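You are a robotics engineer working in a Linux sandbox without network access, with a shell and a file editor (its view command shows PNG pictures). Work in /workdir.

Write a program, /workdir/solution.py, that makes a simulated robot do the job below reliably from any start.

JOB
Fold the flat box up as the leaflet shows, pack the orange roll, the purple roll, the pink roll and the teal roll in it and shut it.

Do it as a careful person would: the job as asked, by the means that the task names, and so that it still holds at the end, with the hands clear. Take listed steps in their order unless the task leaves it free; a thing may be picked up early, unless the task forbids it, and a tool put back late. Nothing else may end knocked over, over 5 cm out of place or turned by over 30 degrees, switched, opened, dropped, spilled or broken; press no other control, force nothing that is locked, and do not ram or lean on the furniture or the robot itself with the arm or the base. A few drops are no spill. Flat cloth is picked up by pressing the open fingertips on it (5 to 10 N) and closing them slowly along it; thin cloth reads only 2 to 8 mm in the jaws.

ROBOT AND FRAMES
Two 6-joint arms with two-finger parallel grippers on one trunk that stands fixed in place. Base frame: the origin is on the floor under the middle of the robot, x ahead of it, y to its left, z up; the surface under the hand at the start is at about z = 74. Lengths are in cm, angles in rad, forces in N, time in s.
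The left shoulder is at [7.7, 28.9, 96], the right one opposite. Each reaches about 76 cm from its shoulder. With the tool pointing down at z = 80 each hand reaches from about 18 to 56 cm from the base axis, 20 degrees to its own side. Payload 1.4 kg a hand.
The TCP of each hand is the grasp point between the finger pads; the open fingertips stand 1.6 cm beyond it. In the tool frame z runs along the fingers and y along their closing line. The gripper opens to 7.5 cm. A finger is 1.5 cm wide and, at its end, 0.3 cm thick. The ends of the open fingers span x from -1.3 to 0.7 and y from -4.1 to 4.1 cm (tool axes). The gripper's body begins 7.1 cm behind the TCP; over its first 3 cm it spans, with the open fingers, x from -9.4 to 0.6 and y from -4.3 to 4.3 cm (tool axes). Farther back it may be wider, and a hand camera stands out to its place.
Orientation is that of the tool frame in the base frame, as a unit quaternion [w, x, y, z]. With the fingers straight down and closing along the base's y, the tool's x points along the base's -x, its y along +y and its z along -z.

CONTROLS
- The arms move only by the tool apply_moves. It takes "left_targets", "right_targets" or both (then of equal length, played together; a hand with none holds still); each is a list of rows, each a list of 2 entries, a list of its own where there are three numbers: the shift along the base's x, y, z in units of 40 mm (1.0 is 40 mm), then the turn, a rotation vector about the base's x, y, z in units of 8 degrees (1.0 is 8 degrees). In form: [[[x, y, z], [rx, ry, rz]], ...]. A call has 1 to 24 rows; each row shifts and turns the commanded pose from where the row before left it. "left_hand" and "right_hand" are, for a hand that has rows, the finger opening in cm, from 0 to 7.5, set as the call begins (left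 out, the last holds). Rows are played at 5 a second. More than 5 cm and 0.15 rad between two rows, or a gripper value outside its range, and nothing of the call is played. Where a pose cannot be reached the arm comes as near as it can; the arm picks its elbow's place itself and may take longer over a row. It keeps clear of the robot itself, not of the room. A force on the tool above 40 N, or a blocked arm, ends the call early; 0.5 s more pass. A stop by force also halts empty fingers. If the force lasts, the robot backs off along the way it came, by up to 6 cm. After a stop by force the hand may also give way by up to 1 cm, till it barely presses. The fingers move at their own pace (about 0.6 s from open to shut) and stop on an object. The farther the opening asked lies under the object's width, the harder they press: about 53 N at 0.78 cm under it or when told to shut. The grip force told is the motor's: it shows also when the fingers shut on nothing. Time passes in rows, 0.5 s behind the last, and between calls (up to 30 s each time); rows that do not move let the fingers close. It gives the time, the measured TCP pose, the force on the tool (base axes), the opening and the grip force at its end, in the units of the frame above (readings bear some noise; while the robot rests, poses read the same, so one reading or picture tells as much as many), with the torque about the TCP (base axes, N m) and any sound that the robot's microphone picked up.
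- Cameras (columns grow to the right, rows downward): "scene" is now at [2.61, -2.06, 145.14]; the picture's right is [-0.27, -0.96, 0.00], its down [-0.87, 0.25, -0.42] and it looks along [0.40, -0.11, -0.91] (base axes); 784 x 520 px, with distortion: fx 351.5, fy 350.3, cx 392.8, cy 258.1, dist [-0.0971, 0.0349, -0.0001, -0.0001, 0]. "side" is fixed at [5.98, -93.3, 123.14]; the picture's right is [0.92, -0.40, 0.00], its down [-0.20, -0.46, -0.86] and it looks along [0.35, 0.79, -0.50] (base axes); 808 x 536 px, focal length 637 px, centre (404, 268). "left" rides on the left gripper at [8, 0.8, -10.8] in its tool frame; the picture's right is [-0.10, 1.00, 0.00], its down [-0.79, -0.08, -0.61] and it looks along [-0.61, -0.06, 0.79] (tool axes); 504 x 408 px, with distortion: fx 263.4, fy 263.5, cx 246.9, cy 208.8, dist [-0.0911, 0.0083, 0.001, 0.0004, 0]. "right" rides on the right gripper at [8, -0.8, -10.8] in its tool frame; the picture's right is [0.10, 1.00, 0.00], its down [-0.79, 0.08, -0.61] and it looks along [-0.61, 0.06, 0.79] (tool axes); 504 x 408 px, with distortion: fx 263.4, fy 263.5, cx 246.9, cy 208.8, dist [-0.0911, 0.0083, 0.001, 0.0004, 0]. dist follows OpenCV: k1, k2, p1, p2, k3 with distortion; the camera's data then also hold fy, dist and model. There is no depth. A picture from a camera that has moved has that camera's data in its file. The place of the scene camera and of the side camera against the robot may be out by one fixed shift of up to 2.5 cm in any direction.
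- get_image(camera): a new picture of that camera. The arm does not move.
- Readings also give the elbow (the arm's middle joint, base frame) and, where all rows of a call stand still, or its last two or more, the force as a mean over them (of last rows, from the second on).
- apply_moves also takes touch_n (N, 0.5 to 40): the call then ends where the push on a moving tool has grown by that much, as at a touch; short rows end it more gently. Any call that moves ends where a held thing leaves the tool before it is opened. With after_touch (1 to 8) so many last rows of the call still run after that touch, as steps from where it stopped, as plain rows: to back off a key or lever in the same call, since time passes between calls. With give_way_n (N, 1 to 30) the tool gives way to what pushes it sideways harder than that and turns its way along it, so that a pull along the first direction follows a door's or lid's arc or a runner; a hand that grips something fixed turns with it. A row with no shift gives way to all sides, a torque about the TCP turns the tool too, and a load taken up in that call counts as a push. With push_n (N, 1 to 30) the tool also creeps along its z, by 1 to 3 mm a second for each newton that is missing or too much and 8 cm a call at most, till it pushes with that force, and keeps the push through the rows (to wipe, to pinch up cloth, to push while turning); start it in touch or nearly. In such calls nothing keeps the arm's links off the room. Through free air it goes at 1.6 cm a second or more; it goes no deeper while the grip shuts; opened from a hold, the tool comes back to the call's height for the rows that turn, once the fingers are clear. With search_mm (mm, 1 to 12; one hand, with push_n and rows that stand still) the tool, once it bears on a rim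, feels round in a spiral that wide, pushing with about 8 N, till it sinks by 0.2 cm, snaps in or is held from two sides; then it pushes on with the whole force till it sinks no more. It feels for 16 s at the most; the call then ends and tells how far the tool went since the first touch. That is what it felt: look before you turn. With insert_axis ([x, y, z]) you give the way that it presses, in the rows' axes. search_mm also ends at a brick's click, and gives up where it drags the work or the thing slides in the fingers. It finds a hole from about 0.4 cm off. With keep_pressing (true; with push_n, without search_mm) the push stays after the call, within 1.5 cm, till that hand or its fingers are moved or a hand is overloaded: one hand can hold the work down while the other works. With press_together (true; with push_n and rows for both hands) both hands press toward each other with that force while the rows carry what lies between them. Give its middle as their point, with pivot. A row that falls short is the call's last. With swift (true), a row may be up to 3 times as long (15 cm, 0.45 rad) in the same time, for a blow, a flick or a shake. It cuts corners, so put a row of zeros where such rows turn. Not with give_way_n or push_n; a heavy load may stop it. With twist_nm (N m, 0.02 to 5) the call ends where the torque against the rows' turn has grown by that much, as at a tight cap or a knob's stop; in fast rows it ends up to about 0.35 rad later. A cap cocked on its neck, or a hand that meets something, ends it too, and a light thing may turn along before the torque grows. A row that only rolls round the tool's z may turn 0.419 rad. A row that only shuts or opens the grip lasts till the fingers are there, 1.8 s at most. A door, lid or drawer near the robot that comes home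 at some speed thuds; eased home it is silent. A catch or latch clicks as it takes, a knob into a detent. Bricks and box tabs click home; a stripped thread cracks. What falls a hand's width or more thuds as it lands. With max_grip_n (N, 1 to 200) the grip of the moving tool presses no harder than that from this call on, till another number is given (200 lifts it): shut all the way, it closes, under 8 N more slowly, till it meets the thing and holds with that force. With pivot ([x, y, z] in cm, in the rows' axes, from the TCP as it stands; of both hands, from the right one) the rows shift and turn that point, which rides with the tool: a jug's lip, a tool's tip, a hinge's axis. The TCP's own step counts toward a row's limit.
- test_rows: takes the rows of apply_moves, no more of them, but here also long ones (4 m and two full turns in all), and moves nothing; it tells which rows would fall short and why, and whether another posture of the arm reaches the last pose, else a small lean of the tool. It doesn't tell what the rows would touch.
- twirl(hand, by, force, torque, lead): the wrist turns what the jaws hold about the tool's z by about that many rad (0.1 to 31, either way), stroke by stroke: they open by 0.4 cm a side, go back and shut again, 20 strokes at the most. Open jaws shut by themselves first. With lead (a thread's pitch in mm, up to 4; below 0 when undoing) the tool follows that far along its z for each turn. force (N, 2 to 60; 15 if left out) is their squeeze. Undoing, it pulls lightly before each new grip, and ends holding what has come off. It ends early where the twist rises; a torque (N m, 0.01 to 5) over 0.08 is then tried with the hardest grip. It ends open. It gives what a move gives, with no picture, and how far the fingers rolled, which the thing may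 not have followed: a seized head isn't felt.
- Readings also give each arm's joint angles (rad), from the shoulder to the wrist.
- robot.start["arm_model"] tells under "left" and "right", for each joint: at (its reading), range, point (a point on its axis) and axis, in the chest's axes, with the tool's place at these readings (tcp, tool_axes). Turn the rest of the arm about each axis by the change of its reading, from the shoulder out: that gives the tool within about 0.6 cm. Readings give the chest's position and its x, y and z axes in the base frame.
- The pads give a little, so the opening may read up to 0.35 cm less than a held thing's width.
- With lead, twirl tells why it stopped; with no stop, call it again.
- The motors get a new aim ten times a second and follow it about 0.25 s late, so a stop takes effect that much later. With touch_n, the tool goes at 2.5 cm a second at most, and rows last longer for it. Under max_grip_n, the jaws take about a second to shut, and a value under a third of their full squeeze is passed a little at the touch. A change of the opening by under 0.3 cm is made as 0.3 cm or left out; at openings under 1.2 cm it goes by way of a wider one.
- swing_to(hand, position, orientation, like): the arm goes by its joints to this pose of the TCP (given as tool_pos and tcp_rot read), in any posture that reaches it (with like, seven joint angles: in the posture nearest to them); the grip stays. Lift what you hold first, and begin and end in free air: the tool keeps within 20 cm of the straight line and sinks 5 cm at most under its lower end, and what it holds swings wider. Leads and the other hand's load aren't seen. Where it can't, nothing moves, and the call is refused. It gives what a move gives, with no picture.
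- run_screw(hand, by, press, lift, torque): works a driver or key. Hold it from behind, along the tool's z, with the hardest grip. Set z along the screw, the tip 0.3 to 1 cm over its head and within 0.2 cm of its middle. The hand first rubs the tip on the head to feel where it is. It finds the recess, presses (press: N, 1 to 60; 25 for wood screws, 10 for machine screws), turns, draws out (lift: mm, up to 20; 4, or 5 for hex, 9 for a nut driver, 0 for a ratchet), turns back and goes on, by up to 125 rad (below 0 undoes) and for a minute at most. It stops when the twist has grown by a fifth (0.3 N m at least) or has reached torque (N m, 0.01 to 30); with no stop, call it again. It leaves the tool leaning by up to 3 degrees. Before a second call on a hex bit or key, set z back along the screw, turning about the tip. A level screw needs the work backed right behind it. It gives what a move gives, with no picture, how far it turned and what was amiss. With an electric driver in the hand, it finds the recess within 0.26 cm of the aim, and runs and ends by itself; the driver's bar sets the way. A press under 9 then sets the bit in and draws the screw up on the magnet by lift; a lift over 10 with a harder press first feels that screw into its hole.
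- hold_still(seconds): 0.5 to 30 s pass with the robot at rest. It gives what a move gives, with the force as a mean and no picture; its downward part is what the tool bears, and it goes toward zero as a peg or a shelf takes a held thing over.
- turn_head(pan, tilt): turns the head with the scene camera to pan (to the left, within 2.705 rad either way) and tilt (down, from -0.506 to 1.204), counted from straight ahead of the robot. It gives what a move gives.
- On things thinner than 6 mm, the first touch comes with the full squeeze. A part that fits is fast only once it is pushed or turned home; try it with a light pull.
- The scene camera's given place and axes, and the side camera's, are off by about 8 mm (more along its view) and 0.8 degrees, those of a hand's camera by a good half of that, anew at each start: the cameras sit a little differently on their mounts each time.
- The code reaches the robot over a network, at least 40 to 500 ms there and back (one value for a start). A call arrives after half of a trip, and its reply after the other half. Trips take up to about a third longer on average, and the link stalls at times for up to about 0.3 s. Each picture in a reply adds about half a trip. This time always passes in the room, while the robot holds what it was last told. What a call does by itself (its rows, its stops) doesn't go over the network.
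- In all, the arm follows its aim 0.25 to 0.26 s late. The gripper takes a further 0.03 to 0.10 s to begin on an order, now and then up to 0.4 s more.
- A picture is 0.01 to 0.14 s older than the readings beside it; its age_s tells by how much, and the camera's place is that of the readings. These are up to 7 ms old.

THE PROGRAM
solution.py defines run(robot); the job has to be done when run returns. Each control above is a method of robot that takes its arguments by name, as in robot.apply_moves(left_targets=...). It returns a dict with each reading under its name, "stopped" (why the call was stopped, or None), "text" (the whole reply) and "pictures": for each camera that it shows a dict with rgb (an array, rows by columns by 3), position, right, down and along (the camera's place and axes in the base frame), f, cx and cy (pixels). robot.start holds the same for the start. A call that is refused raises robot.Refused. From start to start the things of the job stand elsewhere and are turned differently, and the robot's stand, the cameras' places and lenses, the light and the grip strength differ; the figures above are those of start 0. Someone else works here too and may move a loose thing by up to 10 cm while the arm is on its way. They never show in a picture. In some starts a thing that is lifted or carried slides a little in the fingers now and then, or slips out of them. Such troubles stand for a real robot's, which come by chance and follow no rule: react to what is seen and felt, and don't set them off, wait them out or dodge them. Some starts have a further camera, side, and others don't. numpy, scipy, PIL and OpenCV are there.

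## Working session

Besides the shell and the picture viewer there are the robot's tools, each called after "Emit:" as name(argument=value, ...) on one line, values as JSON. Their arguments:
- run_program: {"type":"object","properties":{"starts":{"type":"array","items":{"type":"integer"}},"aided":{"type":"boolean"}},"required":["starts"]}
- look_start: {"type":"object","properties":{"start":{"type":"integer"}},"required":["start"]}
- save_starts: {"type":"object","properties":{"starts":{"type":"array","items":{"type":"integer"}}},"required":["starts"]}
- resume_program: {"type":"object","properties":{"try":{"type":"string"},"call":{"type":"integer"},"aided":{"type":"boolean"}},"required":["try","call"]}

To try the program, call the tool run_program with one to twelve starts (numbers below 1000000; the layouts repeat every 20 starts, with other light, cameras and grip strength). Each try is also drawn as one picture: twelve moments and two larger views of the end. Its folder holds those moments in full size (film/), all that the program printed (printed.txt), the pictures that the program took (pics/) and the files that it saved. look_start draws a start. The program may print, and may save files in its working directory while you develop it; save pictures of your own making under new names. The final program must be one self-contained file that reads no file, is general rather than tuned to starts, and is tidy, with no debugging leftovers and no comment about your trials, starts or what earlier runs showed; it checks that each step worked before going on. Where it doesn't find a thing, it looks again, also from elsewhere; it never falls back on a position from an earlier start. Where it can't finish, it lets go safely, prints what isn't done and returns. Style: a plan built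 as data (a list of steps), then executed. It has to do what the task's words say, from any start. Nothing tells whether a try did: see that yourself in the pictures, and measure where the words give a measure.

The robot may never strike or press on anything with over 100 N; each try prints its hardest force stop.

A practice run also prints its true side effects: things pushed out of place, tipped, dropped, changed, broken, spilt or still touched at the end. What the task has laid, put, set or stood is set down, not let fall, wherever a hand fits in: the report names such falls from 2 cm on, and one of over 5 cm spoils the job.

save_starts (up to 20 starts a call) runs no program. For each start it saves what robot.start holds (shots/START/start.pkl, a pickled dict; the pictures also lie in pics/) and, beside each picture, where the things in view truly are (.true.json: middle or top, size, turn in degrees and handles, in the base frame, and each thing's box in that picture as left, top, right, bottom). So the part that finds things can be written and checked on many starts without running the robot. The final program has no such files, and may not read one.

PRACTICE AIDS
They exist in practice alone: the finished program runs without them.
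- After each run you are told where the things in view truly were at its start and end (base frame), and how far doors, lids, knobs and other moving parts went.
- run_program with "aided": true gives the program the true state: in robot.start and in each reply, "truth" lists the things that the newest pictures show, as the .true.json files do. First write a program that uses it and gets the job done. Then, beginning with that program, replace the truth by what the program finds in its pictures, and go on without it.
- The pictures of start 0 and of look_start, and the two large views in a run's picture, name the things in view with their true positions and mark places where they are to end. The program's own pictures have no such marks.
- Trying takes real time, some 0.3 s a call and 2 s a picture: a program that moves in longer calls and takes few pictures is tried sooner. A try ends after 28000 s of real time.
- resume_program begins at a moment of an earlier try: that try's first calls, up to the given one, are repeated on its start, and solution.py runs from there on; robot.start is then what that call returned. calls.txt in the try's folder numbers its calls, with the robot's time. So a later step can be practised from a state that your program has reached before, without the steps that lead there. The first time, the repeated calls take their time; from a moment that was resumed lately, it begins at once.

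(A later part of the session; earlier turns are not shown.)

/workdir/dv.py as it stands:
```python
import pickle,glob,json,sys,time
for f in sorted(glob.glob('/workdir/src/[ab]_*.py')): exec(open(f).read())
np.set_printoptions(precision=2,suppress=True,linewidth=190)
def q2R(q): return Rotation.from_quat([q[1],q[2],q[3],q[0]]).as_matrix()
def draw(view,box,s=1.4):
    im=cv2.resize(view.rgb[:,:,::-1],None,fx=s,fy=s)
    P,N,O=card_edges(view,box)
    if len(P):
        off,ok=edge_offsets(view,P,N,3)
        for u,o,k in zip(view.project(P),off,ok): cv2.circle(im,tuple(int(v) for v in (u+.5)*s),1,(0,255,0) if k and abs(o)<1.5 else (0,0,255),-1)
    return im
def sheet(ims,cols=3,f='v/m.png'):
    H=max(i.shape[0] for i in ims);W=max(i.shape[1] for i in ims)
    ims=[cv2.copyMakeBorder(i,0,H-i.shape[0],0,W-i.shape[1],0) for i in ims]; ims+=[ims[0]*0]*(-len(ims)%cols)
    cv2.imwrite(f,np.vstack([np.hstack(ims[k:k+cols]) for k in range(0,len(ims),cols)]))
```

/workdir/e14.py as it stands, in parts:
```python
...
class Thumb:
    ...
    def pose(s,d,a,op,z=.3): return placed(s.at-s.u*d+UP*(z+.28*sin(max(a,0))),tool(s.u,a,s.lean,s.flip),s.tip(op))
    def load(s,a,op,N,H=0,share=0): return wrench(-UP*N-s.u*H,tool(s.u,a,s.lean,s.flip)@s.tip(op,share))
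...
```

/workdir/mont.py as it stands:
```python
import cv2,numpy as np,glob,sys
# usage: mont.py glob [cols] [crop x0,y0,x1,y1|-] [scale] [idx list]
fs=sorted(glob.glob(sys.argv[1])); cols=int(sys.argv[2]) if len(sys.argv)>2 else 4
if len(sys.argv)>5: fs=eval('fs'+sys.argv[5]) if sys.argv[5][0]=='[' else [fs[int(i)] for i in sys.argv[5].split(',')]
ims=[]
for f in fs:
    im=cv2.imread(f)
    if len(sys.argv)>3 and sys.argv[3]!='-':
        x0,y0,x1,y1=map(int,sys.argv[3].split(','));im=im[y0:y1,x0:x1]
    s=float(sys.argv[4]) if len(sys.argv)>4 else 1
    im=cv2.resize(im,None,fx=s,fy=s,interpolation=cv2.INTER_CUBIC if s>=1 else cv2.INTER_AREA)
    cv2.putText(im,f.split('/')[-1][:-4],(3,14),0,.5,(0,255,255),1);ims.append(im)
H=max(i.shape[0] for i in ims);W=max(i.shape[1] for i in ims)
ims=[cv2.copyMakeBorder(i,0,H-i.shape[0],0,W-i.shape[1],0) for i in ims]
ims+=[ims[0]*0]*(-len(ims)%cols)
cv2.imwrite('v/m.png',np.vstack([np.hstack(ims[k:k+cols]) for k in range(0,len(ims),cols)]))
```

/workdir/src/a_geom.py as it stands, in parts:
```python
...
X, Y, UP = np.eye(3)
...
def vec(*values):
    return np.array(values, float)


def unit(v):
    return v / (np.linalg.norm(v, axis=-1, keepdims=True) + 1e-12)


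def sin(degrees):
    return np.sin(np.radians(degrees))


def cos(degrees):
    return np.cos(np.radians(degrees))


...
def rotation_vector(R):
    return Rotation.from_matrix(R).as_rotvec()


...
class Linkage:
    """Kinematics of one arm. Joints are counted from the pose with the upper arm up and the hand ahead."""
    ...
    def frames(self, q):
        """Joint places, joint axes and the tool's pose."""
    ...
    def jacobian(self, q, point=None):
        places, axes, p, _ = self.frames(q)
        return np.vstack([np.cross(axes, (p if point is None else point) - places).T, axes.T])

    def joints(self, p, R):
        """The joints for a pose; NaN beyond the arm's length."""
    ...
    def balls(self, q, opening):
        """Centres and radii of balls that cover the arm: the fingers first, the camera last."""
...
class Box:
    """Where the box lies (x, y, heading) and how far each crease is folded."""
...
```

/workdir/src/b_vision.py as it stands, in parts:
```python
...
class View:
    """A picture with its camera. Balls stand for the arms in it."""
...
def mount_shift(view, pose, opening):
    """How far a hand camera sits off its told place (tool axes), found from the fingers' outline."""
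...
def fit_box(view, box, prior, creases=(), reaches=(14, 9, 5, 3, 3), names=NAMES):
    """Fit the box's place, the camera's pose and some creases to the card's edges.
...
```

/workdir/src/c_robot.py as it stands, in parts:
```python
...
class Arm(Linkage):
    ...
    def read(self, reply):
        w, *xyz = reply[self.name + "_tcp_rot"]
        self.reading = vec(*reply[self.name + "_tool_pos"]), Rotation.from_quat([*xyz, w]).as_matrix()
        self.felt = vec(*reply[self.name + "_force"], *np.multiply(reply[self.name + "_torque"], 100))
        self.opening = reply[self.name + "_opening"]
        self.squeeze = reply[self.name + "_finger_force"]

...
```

View /workdir/v/m.png

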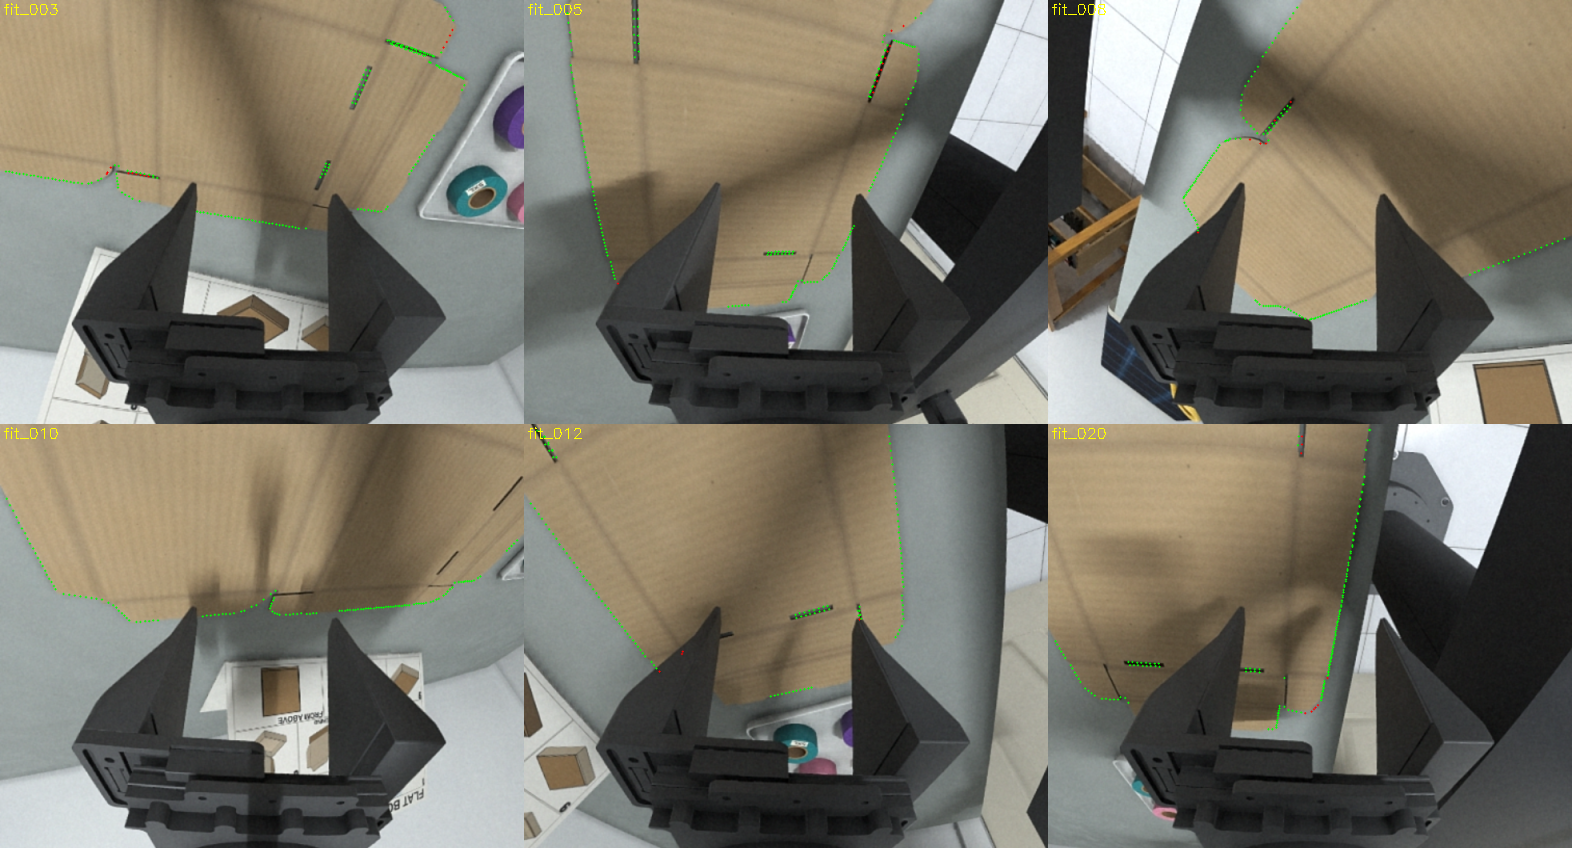

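```bash
cd /workdir; cat > t8.py <<'EOF'
exec(open('dv.py').read())
out={}
for run in ('023_start18','023_start9'):
    D=pickle.load(open(f'runs/{run}/cal.pkl','rb'))
    print(len(D),len(D[0]),[type(x).__name__ for x in D[0]]); print(D[0][3],D[0][4])
    T=D[0][-1]; b=T['flat box'] if 'flat box' in T else None; print(b)
    break
EOF
python t8.py | cut -c1-600; sed -n 1,40p e12.py | cut -c1-220; ls runs/023_start18 | head -20
```

```text
def run(robot):
    b=Bot(robot); b.move(left=((30,30,100),DOWN)); b.box(); rng=np.random.default_rng(1); D=[]
    for h in ('right','left'):
        for i in range(22 if h=='right' else 14):
            while True:
                R=rv([rng.uniform(-30,30),rng.uniform(-30,15),0])@rv([0,0,rng.uniform(-130,130)])@DOWN
                z=rng.uniform(6,12); X=R[:,0]*[1,1,0]
                p=b.Bo+[rng.uniform(-8,2),rng.uniform(-12,6) if h=='right' else rng.uniform(-3,8),z]+X*3
                k=b.kin[h]; q=b.q(h); q[5]=0; q,e=k.ik(p,R,q,100)
                if e<.02 and (q-k.rng[:,0]).min()>.1 and (k.rng[:,1]-q).min()>.1 and min((p+R@[12,0,-12])[0],(p+R@[-9,0,-8])[0])>20 and (p+R@[12,0,-12])[2]>80 and (p+R@[-9,0,-6])[2]>78: break
            q0=k.ik(*b.goal[h],b.q(h))[0]
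            b.move(**{h:[k.fk(q0+(q-q0)*t) for t in np.linspace(0,1,5)[1:]]},step=3,turn=.12,hold=3)
            pic=b.look(h); D.append((h,pic,b.pose(h),b.q(h),b.ff[h].copy(),b.o[h+'_opening']))
        k=b.kin[h]; q0=b.q(h); q=k.ik(np.array((25,-45,100) if h=='right' else (30,30,100),float),DOWN,q0*[1,1,1,1,0,0],100)[0]
        b.move(**{h:[k.fk(q0+(q-q0)*t) for t in np.linspace(0,1,5)[1:]]},step=3,turn=.12)
    pickle.dump((D,b.T,b.kin),open('cal.pkl','wb'))
cal.pkl
calls.txt
film
film.png
pics
printed.txt
solution.py
state.pklTraceback (most recent call last):
  File "/workdir/t8.py", line 4, in <module>
    D=pickle.load(open(f'runs/{run}/cal.pkl','rb'))
AttributeError: Can't get attribute 'Kin' on <module '__main__' from '/workdir/t8.py'>
```

```bash
cd /workdir; cat > t8.py <<'EOF'
exec(open('dv.py').read())
class Kin: pass
out={}
for run in ('023_start18','023_start9'):
    D,T,_=pickle.load(open(f'runs/{run}/cal.pkl','rb')); b=T['flat box']; print(b)
    box=Box([*b['centre'][:2],(b['yaw']+360)%360-180]); rows=[]
    for h,off in (('right',[1.25,-2.57,3.27,-4.27,-.83,1.16]),('left',[0,0,0,0,0,0])):
        L=Linkage(vec(6,-30 if h=='right' else 30,96)); E=[d for d in D if d[0]==h]
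        ms=np.median([mount_shift(View(d[1]),d[2],d[5]) for d in E[:6]],0)
        for _,pic,(p,R),q,ff,op in E:
            best=None
            for tr in range(4):
                v=View(pic); v.eye+=R@ms; cp,cR=R.T@(v.eye-p),R.T@v.R; q0=L.joints(p,R)
                q=q0+np.radians(vec(0,-2,2,-3,0,0)*(tr%2)+(tr>1)*np.random.normal(0,2,6)); p1,R1=L.pose(q); v.eye=p1+R1@cp; v.R=R1@cR
                c,r=L.balls(q,op); v.balls=c[:-4],r[:-4]
                _,tot,cov,ag,n=fit_box(v,box,np.diag(vec(1e-3,1e-3,1e-3,1.5,1.5,1.5,.08,.08,.08)**2),(),(40,30,20,14,9,5,3,3,2))
                if best is None or ag>best[0]: best=ag,n,v.eye.copy(),v.R.copy(),cov[3:,3:]
            rows.append(dict(h=h,q=q0,cp=cp,cR=cR,ag=best[0],n=best[1],eye=best[2],R=best[3],cov=best[4],ff=ff))
        print(h,ms,[f"{r['ag']}/{r['n']}" for r in rows if r['h']==h])
    out[run]=rows
pickle.dump(out,open('v/calfit.pkl','wb'))
EOF
python t8.py | cut -c1-400
```

```text
{'name': 'flat box', 'centre': [39.5, -10.4, 74.1], 'size': [16.3, 17.3, 0.3], 'yaw': 173.0, 'tilt': 0, 'foot_top_z': [74.0, 74.3]}
right [ 0.34 -0.49 -0.54] ['190/206', '220/232', '175/175', '190/190', '290/298', '151/152', '198/216', '165/211', '146/147', '226/250', '153/154', '192/202', '152/198', '243/247', '171/176', '183/209', '169/171', '170/197', '270/275', '165/166', '260/267', '223/235']
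left [-0.14 -0.28  0.41] ['286/362', '162/164', '139/162', '185/224', '279/313', '138/159', '350/364', '237/281', '271/302', '235/261', '259/271', '275/291', '219/255', '199/237']
{'name': 'flat box', 'centre': [43.9, -13.4, 74.1], 'size': [16.3, 17.3, 0.3], 'yaw': -170.0, 'tilt': 0, 'foot_top_z': [74.0, 74.3]}
right [-0.67 -0.03  0.02] ['211/220', '157/172', '221/242', '145/159', '165/167', '180/181', '249/317', '140/195', '203/214', '166/178', '152/155', '196/204', '136/140', '177/187', '171/178', '239/242', '232/232', '163/172', '180/193', '171/172', '191/222', '249/250']
left [ 0.34  0.01 -0.48] ['265/313', '258/272', '230/264', '351/385', '286/300', '215/221', '282/287', '266/277', '288/317', '245/259', '175/214', '295/304', '195/219', '247/251']
```

```bash
cd /workdir; cat > t9.py <<'EOF'
exec(open('dv.py').read())
out=pickle.load(open('v/calfit.pkl','rb'))
def grav(L,q):
    pl,ax,p,R=L.frames(q); M=[(1.5,(pl[1]+pl[2])/2,2),(1.0,(pl[2]+pl[3])/2+[0,0,2],3),(.45,pl[4],4),(.4,pl[4]+2*ax[4],5),(.7,p+R@[-4.4,0,-10],6),(.1,p+R@[8,0,-11],6)]
    t=np.zeros(6)
    for m,c,n in M: t[:n]+=(np.cross(c-pl[:n],[0,0,-9.81*m])*ax[:n]).sum(1)
    return t
for run,rows in out.items():
  for h in ('right','left'):
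    L=Linkage(vec(6,-30 if h=='right' else 30,96)); E=[r for r in rows if r['h']==h]; last=None
    for r in E:
        Rt_=r['R']@r['cR'].T; p=r['eye']-Rt_@r['cp']; dq=L.joints(p,Rt_)-r['q']; r['dq']=dq; r['g']=grav(L,r['q']); r['mv']=np.sign(r['q']-last) if last is not None else np.zeros(6); last=r['q']
        Ji=np.linalg.inv(L.jacobian(r['q'],r['eye'])); r['sd']=np.sqrt(np.diag(Ji@r['cov']@Ji.T))
        if run.endswith('18') and h=='right': print(np.degrees(dq).round(1),np.degrees(r['sd']).round(1),r['g'].round(0)[1:],r['mv'].astype(int),r['ag'],r['n'])
    dq=np.degrees([r['dq'] for r in E]); print(run,h,'mean',dq.mean(0),'sd',dq.std(0))
    for j in range(6):
        g=np.array([r['g'][j] for r in E]); mv=np.array([r['mv'][j] for r in E]); q=np.array([r['q'][j] for r in E]); s=''
        for nm,A in (('g',[g/100]),('sg',[np.tanh(g/5)]),('mv',[mv]),('q',[q]),('g,sg',[g/100,np.tanh(g/5)]),('g,mv',[g/100,mv]),('g,q',[g/100,q])):
            A=np.c_[np.ones(len(E)),np.array(A).T]; x=np.linalg.lstsq(A,dq[:,j],rcond=None)[0]; s+=f' {nm}{x[1:].round(2)}:{(dq[:,j]-A@x).std():.2f}'
        print(' J%d'%(j+1),s)
pickle.dump(out,open('v/calfit2.pkl','wb'))
EOF
python t9.py | cut -c1-200
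```

```text
[ 0.8 -3.1  3.4 -3.8 -1.1  0.7] [0.2 0.1 0.3 0.5 0.2 0.3] [784. 440.  46. -14.  -3.] [0 0 0 0 0 0] 190 206
[ 1.2 -2.6  3.  -4.2 -0.4  1.4] [0.2 0.2 0.3 0.3 0.2 0.3] [813. 429. -24.  -6.   2.] [ 1  1 -1  1 -1  1] 220 232
[ 1.1 -1.4  1.8 -2.6 -0.7  1.6] [0.4 0.3 0.8 1.  0.6 0.5] [1024.  453.  -10.   24.    5.] [ 1  1 -1 -1 -1 -1] 175 175
[ 2.  -1.8  2.1 -3.  -1.8  1.5] [0.4 0.3 0.4 0.5 0.5 0.5] [818. 512.  51.  12.   3.] [-1 -1  1 -1  1  1] 190 190
[ 1.2 -2.1  3.6 -4.6 -0.4  1.5] [0.1 0.2 0.3 0.2 0.1 0.1] [1129.  447.  -44.   11.    5.] [ 1  1 -1  1 -1  1] 290 298
[ 1.4 -2.3  2.4 -3.  -1.1  1.2] [0.3 0.3 0.7 0.7 0.4 0.3] [757. 479.  50.  15.   4.] [-1 -1  1 -1  1 -1] 151 152
[ 1.  -1.8  2.7 -4.  -0.1  1.4] [0.2 0.6 1.1 0.9 0.2 0.4] [1063.  437.  -61.    9.    2.] [ 1  1 -1  1 -1  1] 198 216
[ 0.8 -1.2  0.5 -0.9  0.2  1.2] [0.5 0.4 0.8 0.8 0.6 0.4] [842. 455.  25.  34.   5.] [-1 -1  1 -1 -1 -1] 165 211
[ 1.8 -2.2  2.2 -2.5 -1.4  1.6] [0.2 0.2 0.5 0.7 0.2 0.3] [714. 475.  49.  24.   6.] [-1 -1  1 -1  1  1] 146 147
[ 1.4 -1.7  2.  -3.3 -0.5  2. ] [0.2 0.4 0.8 0.8 0.2 0.3] [843. 439. -32.  19.   1.] [ 1  1 -1  1  1 -1] 226 250
[ 1.3 -2.7  3.1 -3.8 -1.5  1. ] [0.3 0.2 0.4 0.7 0.4 0.5] [842. 458.  57. -14.  -4.] [-1 -1  1 -1  1  1] 153 154
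[ 0.9 -3.2  4.3 -5.4 -0.6  1. ] [0.1 0.3 0.5 0.5 0.1 0.2] [927. 433. -21. -12.  -4.] [-1  1 -1  1  1 -1] 192 202
[ 1.7 -3.4  2.1 -2.  -1.7  1.4] [0.3 0.1 0.4 0.6 0.3 0.2] [485. 429.  94.   3.   5.] [ 1 -1  1 -1 -1 -1] 152 198
[ 1.1 -2.7  3.8 -4.6 -0.4  1.4] [0.1 0.2 0.3 0.2 0.2 0.2] [971. 459. -33.   7.   4.] [ 1  1 -1  1 -1  1] 243 247
[ 0.9 -3.2  3.6 -4.2 -0.9  0.9] [0.2 0.4 0.6 0.6 0.2 0.2] [720. 451.  21.  -8.  -0.] [-1 -1  1 -1  1 -1] 171 176
[ 1.7 -3.1  2.7 -3.3 -2.2  1.4] [0.2 0.2 0.2 0.5 0.4 0.2] [628. 348.  92. -23.  -6.] [ 1  1  1 -1 -1  1] 183 209
[ 1.9 -2.9  2.8 -3.5 -1.8  1.5] [0.2 0.1 0.2 0.4 0.2 0.2] [638. 473.  78. -10.  -5.] [-1 -1 -1  1 -1 -1] 169 171
[ 1.2 -2.5  3.  -4.2 -0.8  1.3] [0.2 0.4 0.8 0.8 0.2 0.3] [867. 437. -18.   0.  -2.] [-1  1 -1  1  1 -1] 170 197
[ 1.7 -1.6  2.1 -2.8 -1.   2.1] [0.1 0.2 0.2 0.2 0.2 0.2] [797. 442.   5.  16.  -1.] [ 1 -1  1 -1 -1  1] 270 275
[ 1.4 -2.5  3.  -4.3 -1.4  1.3] [0.3 0.6 1.  1.  0.4 0.5] [892. 502.  27. -15.  -2.] [-1  1 -1 -1  1 -1] 165 166
[ 1.2 -3.3  3.8 -4.6 -0.6  1. ] [0.2 0.2 0.4 0.3 0.2 0.2] [813. 453. -14. -13.   1.] [-1 -1  1  1 -1  1] 260 267
[ 1.5 -3.2  2.6 -3.3 -2.   1.4] [0.3 0.2 0.4 0.5 0.4 0.3] [579. 464.  72. -26.  -5.] [ 1 -1  1 -1  1  1] 223 235
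023_start18 right mean [ 1.32 -2.48  2.76 -3.55 -1.01  1.35] sd [0.34 0.65 0.84 1.   0.64 0.32]
 J1  g[0.]:0.34 sg[0.]:0.34 mv[0.01]:0.34 q[0.33]:0.33 g,sg[0. 0.]:0.34 g,mv[0.   0.01]:0.34 g,q[0.   0.33]:0.33
 J2  g[0.23]:0.55 sg[-1.24]:0.65 mv[0.08]:0.65 q[1.56]:0.58 g,sg[ 0.23 -2.16]:0.55 g,mv[ 0.31 -0.21]:0.53 g,q[ 0.63 -3.25]:0.54
 J3  g[-0.3]:0.83 sg[1.38]:0.84 mv[-0.27]:0.79 q[-0.58]:0.81 g,sg[-0.3   2.06]:0.83 g,mv[-0.3  -0.27]:0.79 g,q[-0.45 -0.66]:0.80
 J4  g[1.08]:0.87 sg[0.54]:0.85 mv[-0.65]:0.77 q[-1.13]:0.87 g,sg[0.27 0.43]:0.85 g,mv[ 0.26 -0.57]:0.77 g,q[1.12 0.05]:0.87
 J5  g[1.93]:0.55 sg[0.24]:0.59 mv[-0.18]:0.61 q[-0.88]:0.57 g,sg[ 4.11 -0.41]:0.53 g,mv[ 1.79 -0.13]:0.54 g,q[ 1.72 -0.12]:0.55
 J6  g[1.83]:0.31 sg[0.12]:0.31 mv[0.05]:0.31 q[0.1]:0.30 g,sg[-12.09   0.89]:0.30 g,mv[1.81 0.05]:0.30 g,q[2.71 0.13]:0.28
023_start18 left mean [ 0.37  3.06 -4.7   4.95  2.95 -0.77] sd [0.27 0.56 1.26 0.69 0.65 0.3 ]
 J1  g[0.]:0.27 sg[0.]:0.27 mv[-0.15]:0.23 q[-1.14]:0.25 g,sg[0. 0.]:0.27 g,mv[ 0.   -0.15]:0.23 g,q[ 0.   -1.14]:0.25
 J2  g[0.28]:0.41 sg[1.53]:0.56 mv[0.29]:0.49 q[1.85]:0.40 g,sg[ 0.28 -0.08]:0.41 g,mv[0.24 0.13]:0.40 g,q[-0.03  2.06]:0.40
 J3  g[0.82]:1.24 sg[-2.35]:1.26 mv[0.8]:1.00 q[2.69]:0.79 g,sg[ 0.82 -4.53]:1.24 g,mv[1.1  0.83]:0.96 g,q[0.7  2.68]:0.77
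 J4  g[-0.58]:0.65 sg[0.06]:0.69 mv[0.45]:0.53 q[0.72]:0.63 g,sg[-1.41  0.55]:0.57 g,mv[-0.17  0.43]:0.53 g,q[0.83 1.52]:0.62
 J5  g[-2.52]:0.55 sg[-0.57]:0.47 mv[-0.2]:0.63 q[0.67]:0.64 g,sg[ 1.37 -0.78]:0.46 g,mv[-3.54 -0.4 ]:0.43 g,q[-7.   -4.42]:0.40
 J6  g[4.62]:0.27 sg[0.27]:0.27 mv[-0.2]:0.23 q[-0.17]:0.24 g,sg[29.7  -1.54]:0.27 g,mv[ 3.74 -0.19]:0.21 g,q[ 2.23 -0.15]:0.24
023_start9 right mean [ 0.89 -0.49  0.14 -0.32 -1.57 -0.88] sd [0.22 0.31 0.5  0.73 0.41 0.17]
 J1  g[0.]:0.22 sg[0.]:0.22 mv[-0.09]:0.20 q[-0.13]:0.22 g,sg[0. 0.]:0.22 g,mv[ 0.   -0.09]:0.20 g,q[ 0.   -0.13]:0.22
 J2  g[0.08]:0.29 sg[-0.24]:0.31 mv[-0.02]:0.31 q[0.45]:0.30 g,sg[ 0.08 -0.6 ]:0.29 g,mv[ 0.13 -0.13]:0.27 g,q[ 0.47 -3.09]:0.26
 J3  g[0.54]:0.48 sg[0.07]:0.50 mv[-0.17]:0.47 q[-0.19]:0.50 g,sg[ 0.54 -1.17]:0.48 g,mv[ 0.48 -0.15]:0.45 g,q[ 0.51 -0.08]:0.48
 J4  g[0.81]:0.64 sg[0.33]:0.66 mv[-0.29]:0.68 q[-0.91]:0.62 g,sg[ 0.83 -0.01]:0.64 g,mv[ 0.67 -0.11]:0.63 g,q[-1.88 -2.81]:0.60
 J5  g[1.83]:0.27 sg[0.26]:0.33 mv[0.]:0.41 q[-0.64]:0.35 g,sg[ 3.39 -0.3 ]:0.25 g,mv[1.93 0.08]:0.26 g,q[3.38 0.9 ]:0.24
 J6  g[-2.03]:0.15 sg[-0.12]:0.15 mv[0.06]:0.16 q[0.1]:0.13 g,sg[-16.35   0.92]:0.14 g,mv[-1.92  0.05]:0.14 g,q[-1.55  0.09]:0.12
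023_start9 left mean [-0.94 -4.05  7.59 -7.56 -0.52 -2.72] sd [0.19 2.1  4.25 2.63 0.4  0.3 ]
 J1  g[0.]:0.19 sg[0.]:0.19 mv[-0.11]:0.15 q[0.06]:0.19 g,sg[0. 0.]:0.19 g,mv[ 0.   -0.11]:0.15 g,q[0.   0.06]:0.19
 J2  g[-0.86]:1.78 sg[-2.03]:2.10 mv[-1.18]:1.76 q[-7.1]:1.49 g,sg[-0.86  3.28]:1.78 g,mv[-0.53 -0.78]:1.67 g,q[  2.02 -18.76]:1.21
 J3  g[-2.67]:4.17 sg[3.8]:4.25 mv[-2.65]:3.40 q[-8.34]:2.48 g,sg[-2.67 11.25]:4.17 g,mv[-2.92 -2.68]:3.29 g,q[-5.23 -9.08]:1.98
 J4  g[5.64]:1.74 sg[1.51]:2.51 mv[-1.31]:2.31 q[-5.4]:1.49 g,sg[ 7.69 -2.04]:1.56 g,mv[ 5.31 -0.21]:1.74 g,q[-1.13 -6.32]:1.48
 J5  g[-0.07]:0.40 sg[0.03]:0.40 mv[-0.1]:0.39 q[-0.35]:0.40 g,sg[-1.2   0.18]:0.40 g,mv[-0.47 -0.12]:0.39 g,q[-0.88 -0.77]:0.39
 J6  g[1.91]:0.29 sg[0.09]:0.30 mv[-0.16]:0.26 q[-0.13]:0.27 g,sg[31.18 -1.87]:0.27 g,mv[-0.54 -0.17]:0.26 g,q[-5.91 -0.32]:0.26
```

```bash
cd /workdir; cat > t10.py <<'EOF'
exec(open('dv.py').read())
out=pickle.load(open('v/calfit2.pkl','rb')); rad=np.radians
def blocks(L,r):
    q=r['q']+np.mean([e['dq'] for e in E],0)*.7; pl,ax,p,R=L.frames(q); eye=r['eye']; J=L.jacobian(q,eye); B={}
    rot=lambda a,o: np.r_[np.cross(a,eye-o),a]; tr=lambda a: np.r_[a,0,0,0]
    B['off']=J*rad(4)
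    B['box']=np.array([tr(X)*.05,tr(Y)*.05,rot(UP,vec(40,-10,74))*rad(.4)]).T
    B['mrot']=np.array([rot(R[:,i],eye)*rad(.4) for i in range(3)]).T
    B['msh']=np.array([tr(R[:,i])*.3 for i in range(3)]).T
    B['flex']=J*r['g']*vec(4,4,4,20,20,20)*1e-5
    B['gain']=J*q*.02
    B['cyc']=np.c_[J*np.sin(q),J*np.cos(q)]*rad(1)
    B['cyc2']=np.c_[J*np.sin(2*q),J*np.cos(2*q)]*rad(.5)
    B['sg']=J*np.tanh(r['g']/5)*rad(.5)
    B['mv']=J*r['mv']*rad(.3)
    B['base']=np.array([tr(X)*.4,tr(Y)*.4,tr(UP)*.4,rot(X,L.base)*rad(.7),rot(Y,L.base)*rad(.7)]).T
    B['len']=np.array([tr(unit(pl[2]-pl[1]))*.3,tr(unit(pl[3]-pl[2]))*.3,tr(unit(pl[4]-pl[3]))*.3]).T
    B['tool']=np.array([rot(R[:,i],p-R@[4.4,0,10])*rad(1.5) for i in range(2)]).T
    B['twist']=np.array([rot(unit(pl[2]-pl[1]),pl[1]),rot(unit(pl[3]-pl[2]),pl[2]),rot(unit(pl[4]-pl[3]),pl[3])]).T*rad(1)
    return B
S={}
for run,rows in out.items():
  for h in ('right','left'):
    L=Linkage(vec(6,-30 if h=='right' else 30,96)); E=[r for r in rows if r['h']==h and r['ag']>.78*r['n']]
    if h=='left' and run.endswith('9'): continue
    m=np.mean([e['dq'] for e in E],0)
    for r in E:
        r['B']=blocks(L,r); p,R=L.pose(r['q']+m); r['y']=np.r_[r['eye']-(p+R@r['cp']),rotation_vector(r['R']@(R@r['cR']).T)]+r['B']['off']@m/rad(4); r['lev']=p+R@[0,0,1.6]-r['eye']
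    S[run+h]=E
def cv(keys,show=False):
    s=''
    for k,E in S.items():
        A=[np.hstack([r['B'][n] for n in keys]) for r in E]; W=[np.linalg.inv(r['cov']+np.diag(vec(.04,.04,.04,.002,.002,.002)**2)) for r in E]
        H=[a.T@w@a for a,w in zip(A,W)]; g=[a.T@w@r['y'] for a,w,r in zip(A,W,E)]; er=[]
        for i,r in enumerate(E):
            x=np.linalg.solve(sum(H)-H[i]+np.eye(len(H[0])),sum(g)-g[i]); e=r['y']-A[i]@x; er.append(np.r_[e[:3]+np.cross(e[3:],r['lev']),np.degrees(e[3:])])
        er=np.sqrt((np.array(er)**2).mean(0)); s+=f' | {er[:3]} {np.linalg.norm(er[3:]):.2f}'
        if show: print(k,np.linalg.solve(sum(H)+np.eye(len(H[0])),sum(g)))
    print(f'{"+".join(keys[2:]):28s}',s)
b=['off','box']; cv(b)
for k in list(E[0]['B'] if 'B' in E[0] else S['023_start18right'][0]['B'])[2:]: cv(b+[k])
b+=['mrot','flex']; cv(b,1)
for k in ('msh','gain','cyc','cyc2','sg','mv','base','len','tool','twist'): cv(b+[k])
EOF
python t10.py | cut -c1-200
```

```text
                              | [0.13 0.13 0.16] 0.61 | [0.22 0.19 0.16] 0.85 | [0.12 0.11 0.11] 0.63
mrot                          | [0.14 0.14 0.15] 0.61 | [0.24 0.19 0.14] 0.55 | [0.12 0.12 0.1 ] 0.60
msh                           | [0.14 0.15 0.12] 0.60 | [0.24 0.18 0.15] 0.81 | [0.09 0.12 0.09] 0.62
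flex                          | [0.1  0.12 0.06] 0.53 | [0.16 0.19 0.14] 0.74 | [0.08 0.12 0.09] 0.51
gain                          | [0.09 0.12 0.08] 0.54 | [0.14 0.15 0.15] 0.80 | [0.09 0.1  0.11] 0.52
cyc                           | [0.09 0.12 0.07] 0.53 | [0.16 0.12 0.15] 0.77 | [0.09 0.11 0.11] 0.54
cyc2                          | [0.09 0.12 0.08] 0.54 | [0.17 0.13 0.16] 0.76 | [0.08 0.11 0.11] 0.56
sg                            | [0.12 0.13 0.17] 0.57 | [0.19 0.17 0.14] 0.65 | [0.08 0.12 0.11] 0.51
mv                            | [0.14 0.12 0.15] 0.49 | [0.16 0.18 0.13] 0.82 | [0.1  0.1  0.11] 0.55
base                          | [0.12 0.11 0.06] 0.58 | [0.15 0.14 0.13] 0.74 | [0.1  0.1  0.07] 0.62
len                           | [0.1  0.13 0.08] 0.58 | [0.17 0.2  0.13] 0.81 | [0.1  0.11 0.11] 0.62
tool                          | [0.13 0.13 0.16] 0.59 | [0.22 0.17 0.13] 0.53 | [0.12 0.11 0.11] 0.60
twist                         | [0.12 0.14 0.16] 0.64 | [0.2  0.23 0.16] 0.88 | [0.12 0.12 0.11] 0.65
023_start18right [ 0.26 -1.05  0.59 -0.95 -0.18  0.01 -3.28 -1.38 -2.61 -0.07  0.21 -0.2   0.    0.98  0.16  0.58  1.28  0.46]
023_start18left [ 0.03  0.47 -0.61  0.79  0.78 -0.52  2.77 -2.61 -3.1  -0.03  1.71 -0.47  0.   -0.01 -0.22  1.05 -0.    0.92]
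023_start9right [ 0.18 -0.3  -0.08 -0.12 -0.31 -0.22  0.89  0.57 -0.2   0.85 -0.32 -0.71  0.    0.32  0.56  0.61  0.8   0.12]
mrot+flex                     | [0.11 0.12 0.06] 0.54 | [0.17 0.18 0.14] 0.53 | [0.07 0.12 0.08] 0.46
mrot+flex+msh                 | [0.1  0.13 0.06] 0.54 | [0.19 0.19 0.12] 0.50 | [0.07 0.12 0.08] 0.42
mrot+flex+gain                | [0.09 0.12 0.07] 0.51 | [0.15 0.17 0.13] 0.49 | [0.08 0.11 0.08] 0.42
mrot+flex+cyc                 | [0.1  0.12 0.08] 0.52 | [0.16 0.15 0.15] 0.49 | [0.08 0.11 0.08] 0.43
mrot+flex+cyc2                | [0.1  0.12 0.08] 0.52 | [0.17 0.15 0.16] 0.49 | [0.08 0.11 0.08] 0.44
mrot+flex+sg                  | [0.11 0.12 0.06] 0.54 | [0.18 0.18 0.14] 0.52 | [0.07 0.11 0.09] 0.43
mrot+flex+mv                  | [0.12 0.1  0.07] 0.48 | [0.12 0.12 0.12] 0.51 | [0.08 0.09 0.09] 0.36
mrot+flex+base                | [0.11 0.11 0.07] 0.42 | [0.14 0.15 0.12] 0.43 | [0.07 0.11 0.06] 0.44
mrot+flex+len                 | [0.1  0.12 0.07] 0.50 | [0.17 0.18 0.11] 0.42 | [0.08 0.12 0.08] 0.46
mrot+flex+tool                | [0.11 0.12 0.06] 0.55 | [0.17 0.18 0.13] 0.50 | [0.07 0.12 0.08] 0.45
mrot+flex+twist               | [0.11 0.13 0.06] 0.54 | [0.17 0.19 0.14] 0.55 | [0.08 0.12 0.08] 0.46
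```

```bash
cd /workdir; python - <<'EOF'
import json
d=json.load(open('shots/18/pics/000_scene.true.json'))
print([k for k in d if k!='things'])
for t in d['things']:
    if any(s in t['name'] for s in ('lid','inner','back wall','orange','top','tray','left side')): print({k:v for k,v in t.items() if k!='box'})
EOF
ls runs/002*/pics | head -30; ls v | head -50
```

```text
['time_s']
{'name': 'orange roll', 'centre': [35.6, 22.7, 75.5], 'size': [5.4, 5.4, 2.2], 'yaw': -141.0, 'tilt': 0, 'foot_top_z': [74.4, 76.6]}
{'name': 'label roll tray', 'centre': [39.8, 18.4, 74.6], 'size': [18.0, 18.0, 1.2], 'yaw': -91.0, 'tilt': 0, 'foot_top_z': [74.0, 75.2]}
{'name': 'flat box wall top', 'centre': [40.9, 2.5, 74.1], 'moves': 'turns', 'axis': [0.99, -0.11, 0.0], 'pivot': [40.9, 2.1, 74.1], 'now': 0.0, 'shut_open': [90.0, 0.0]}
{'name': 'flat box back wall', 'centre': [38.2, -20.9, 74.1], 'moves': 'turns', 'axis': [-0.99, 0.11, 0.0], 'pivot': [38.5, -19.0, 74.1], 'now': -0.0, 'shut_open': [90.0, 0.0]}
{'name': 'flat box inner wall', 'centre': [41.2, 4.7, 74.1], 'handles': [[41.3, 5.8, 74.1]], 'moves': 'turns', 'axis': [0.99, -0.11, 0.0], 'pivot': [41.0, 2.8, 74.1], 'now': 0.0, 'shut_open': [90.0, 0.0]}
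{'name': 'flat box right lid wing', 'centre': [27.9, -30.2, 74.1], 'handles': [[27.0, -30.9, 74.1]], 'moves': 'turns', 'axis': [0.11, 0.99, 0.0], 'pivot': [29.4, -30.1, 74.1], 'now': 0.0, 'shut_open': [90.0, 0.0]}
{'name': 'flat box left side', 'centre': [49.5, -11.5, 74.1], 'moves': 'turns', 'axis': [-0.11, -0.99, 0.0], 'pivot': [47.6, -11.3, 74.1], 'now': 0.0, 'shut_open': [90.0, 0.0]}
000_left.json
000_left.png
000_right.json
000_right.png
000_scene.json
000_scene.png
000_side.json
000_side.png
003_right.json
003_right.png
006_right.json
006_right.png
008_right.json
008_right.png
011_right.json
011_right.png
013_right.json
013_right.png
016_right.json
016_right.png
018_right.json
018_right.png
021_right.json
021_right.png
023_right.json
023_right.png
026_scene.json
026_scene.png
027_side.json
027_side.png
E_023_start18_left.pkl
E_023_start18_right.pkl
E_023_start9_left.pkl
E_023_start9_right.pkl
calfit.pkl
calfit2.pkl
ff_00_right.png
ff_00_scene.png
ff_00_side.png
ff_01_right.png
ff_01_scene.png
ff_01_side.png
ff_02_right.png
ff_02_scene.png
ff_02_side.png
ff_03_right.png
ff_03_scene.png
ff_03_side.png
ff_04_right.png
ff_04_scene.png
ff_04_side.png
ff_05_right.png
ff_05_scene.png
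ff_05_side.png
ff_06_right.png
ff_06_scene.png
ff_06_side.png
ff_07_right.png
ff_07_scene.png
ff_07_side.png
ff_08_right.png
ff_08_scene.png
ff_08_side.png
ff_09_right.png
ff_09_scene.png
ff_09_side.png
ff_10_right.png
ff_10_scene.png
ff_10_side.png
ff_11_right.png
ff_11_scene.png
ff_11_side.png
ff_12_right.png
ff_12_scene.png
ff_12_side.png
ff_13_right.png
ff_13_scene.png
ff_13_side.png
ff_14_right.png
ff_14_scene.png
```

```bash
cd /workdir; ls v | grep -v '^ff_' | head -40; python mont.py 'runs/002*/pics/*.png' 6 - 0.4
```

```text
E_023_start18_left.pkl
E_023_start18_right.pkl
E_023_start9_left.pkl
E_023_start9_right.pkl
calfit.pkl
calfit2.pkl
k_023_start18_left_00.png
k_023_start18_left_01.png
k_023_start18_left_02.png
k_023_start18_left_03.png
k_023_start18_left_04.png
k_023_start18_left_05.png
k_023_start18_left_06.png
k_023_start18_left_07.png
k_023_start18_left_08.png
k_023_start18_left_09.png
k_023_start18_left_10.png
k_023_start18_left_11.png
k_023_start18_left_12.png
k_023_start18_left_13.png
k_023_start18_right_00.png
k_023_start18_right_01.png
k_023_start18_right_02.png
k_023_start18_right_03.png
k_023_start18_right_04.png
k_023_start18_right_05.png
k_023_start18_right_06.png
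k_023_start18_right_07.png
k_023_start18_right_08.png
k_023_start18_right_09.png
k_023_start18_right_10.png
k_023_start18_right_11.png
k_023_start18_right_12.png
k_023_start18_right_13.png
k_023_start18_right_14.png
k_023_start18_right_15.png
k_023_start18_right_16.png
k_023_start18_right_17.png
k_023_start18_right_18.png
k_023_start18_right_19.png
```

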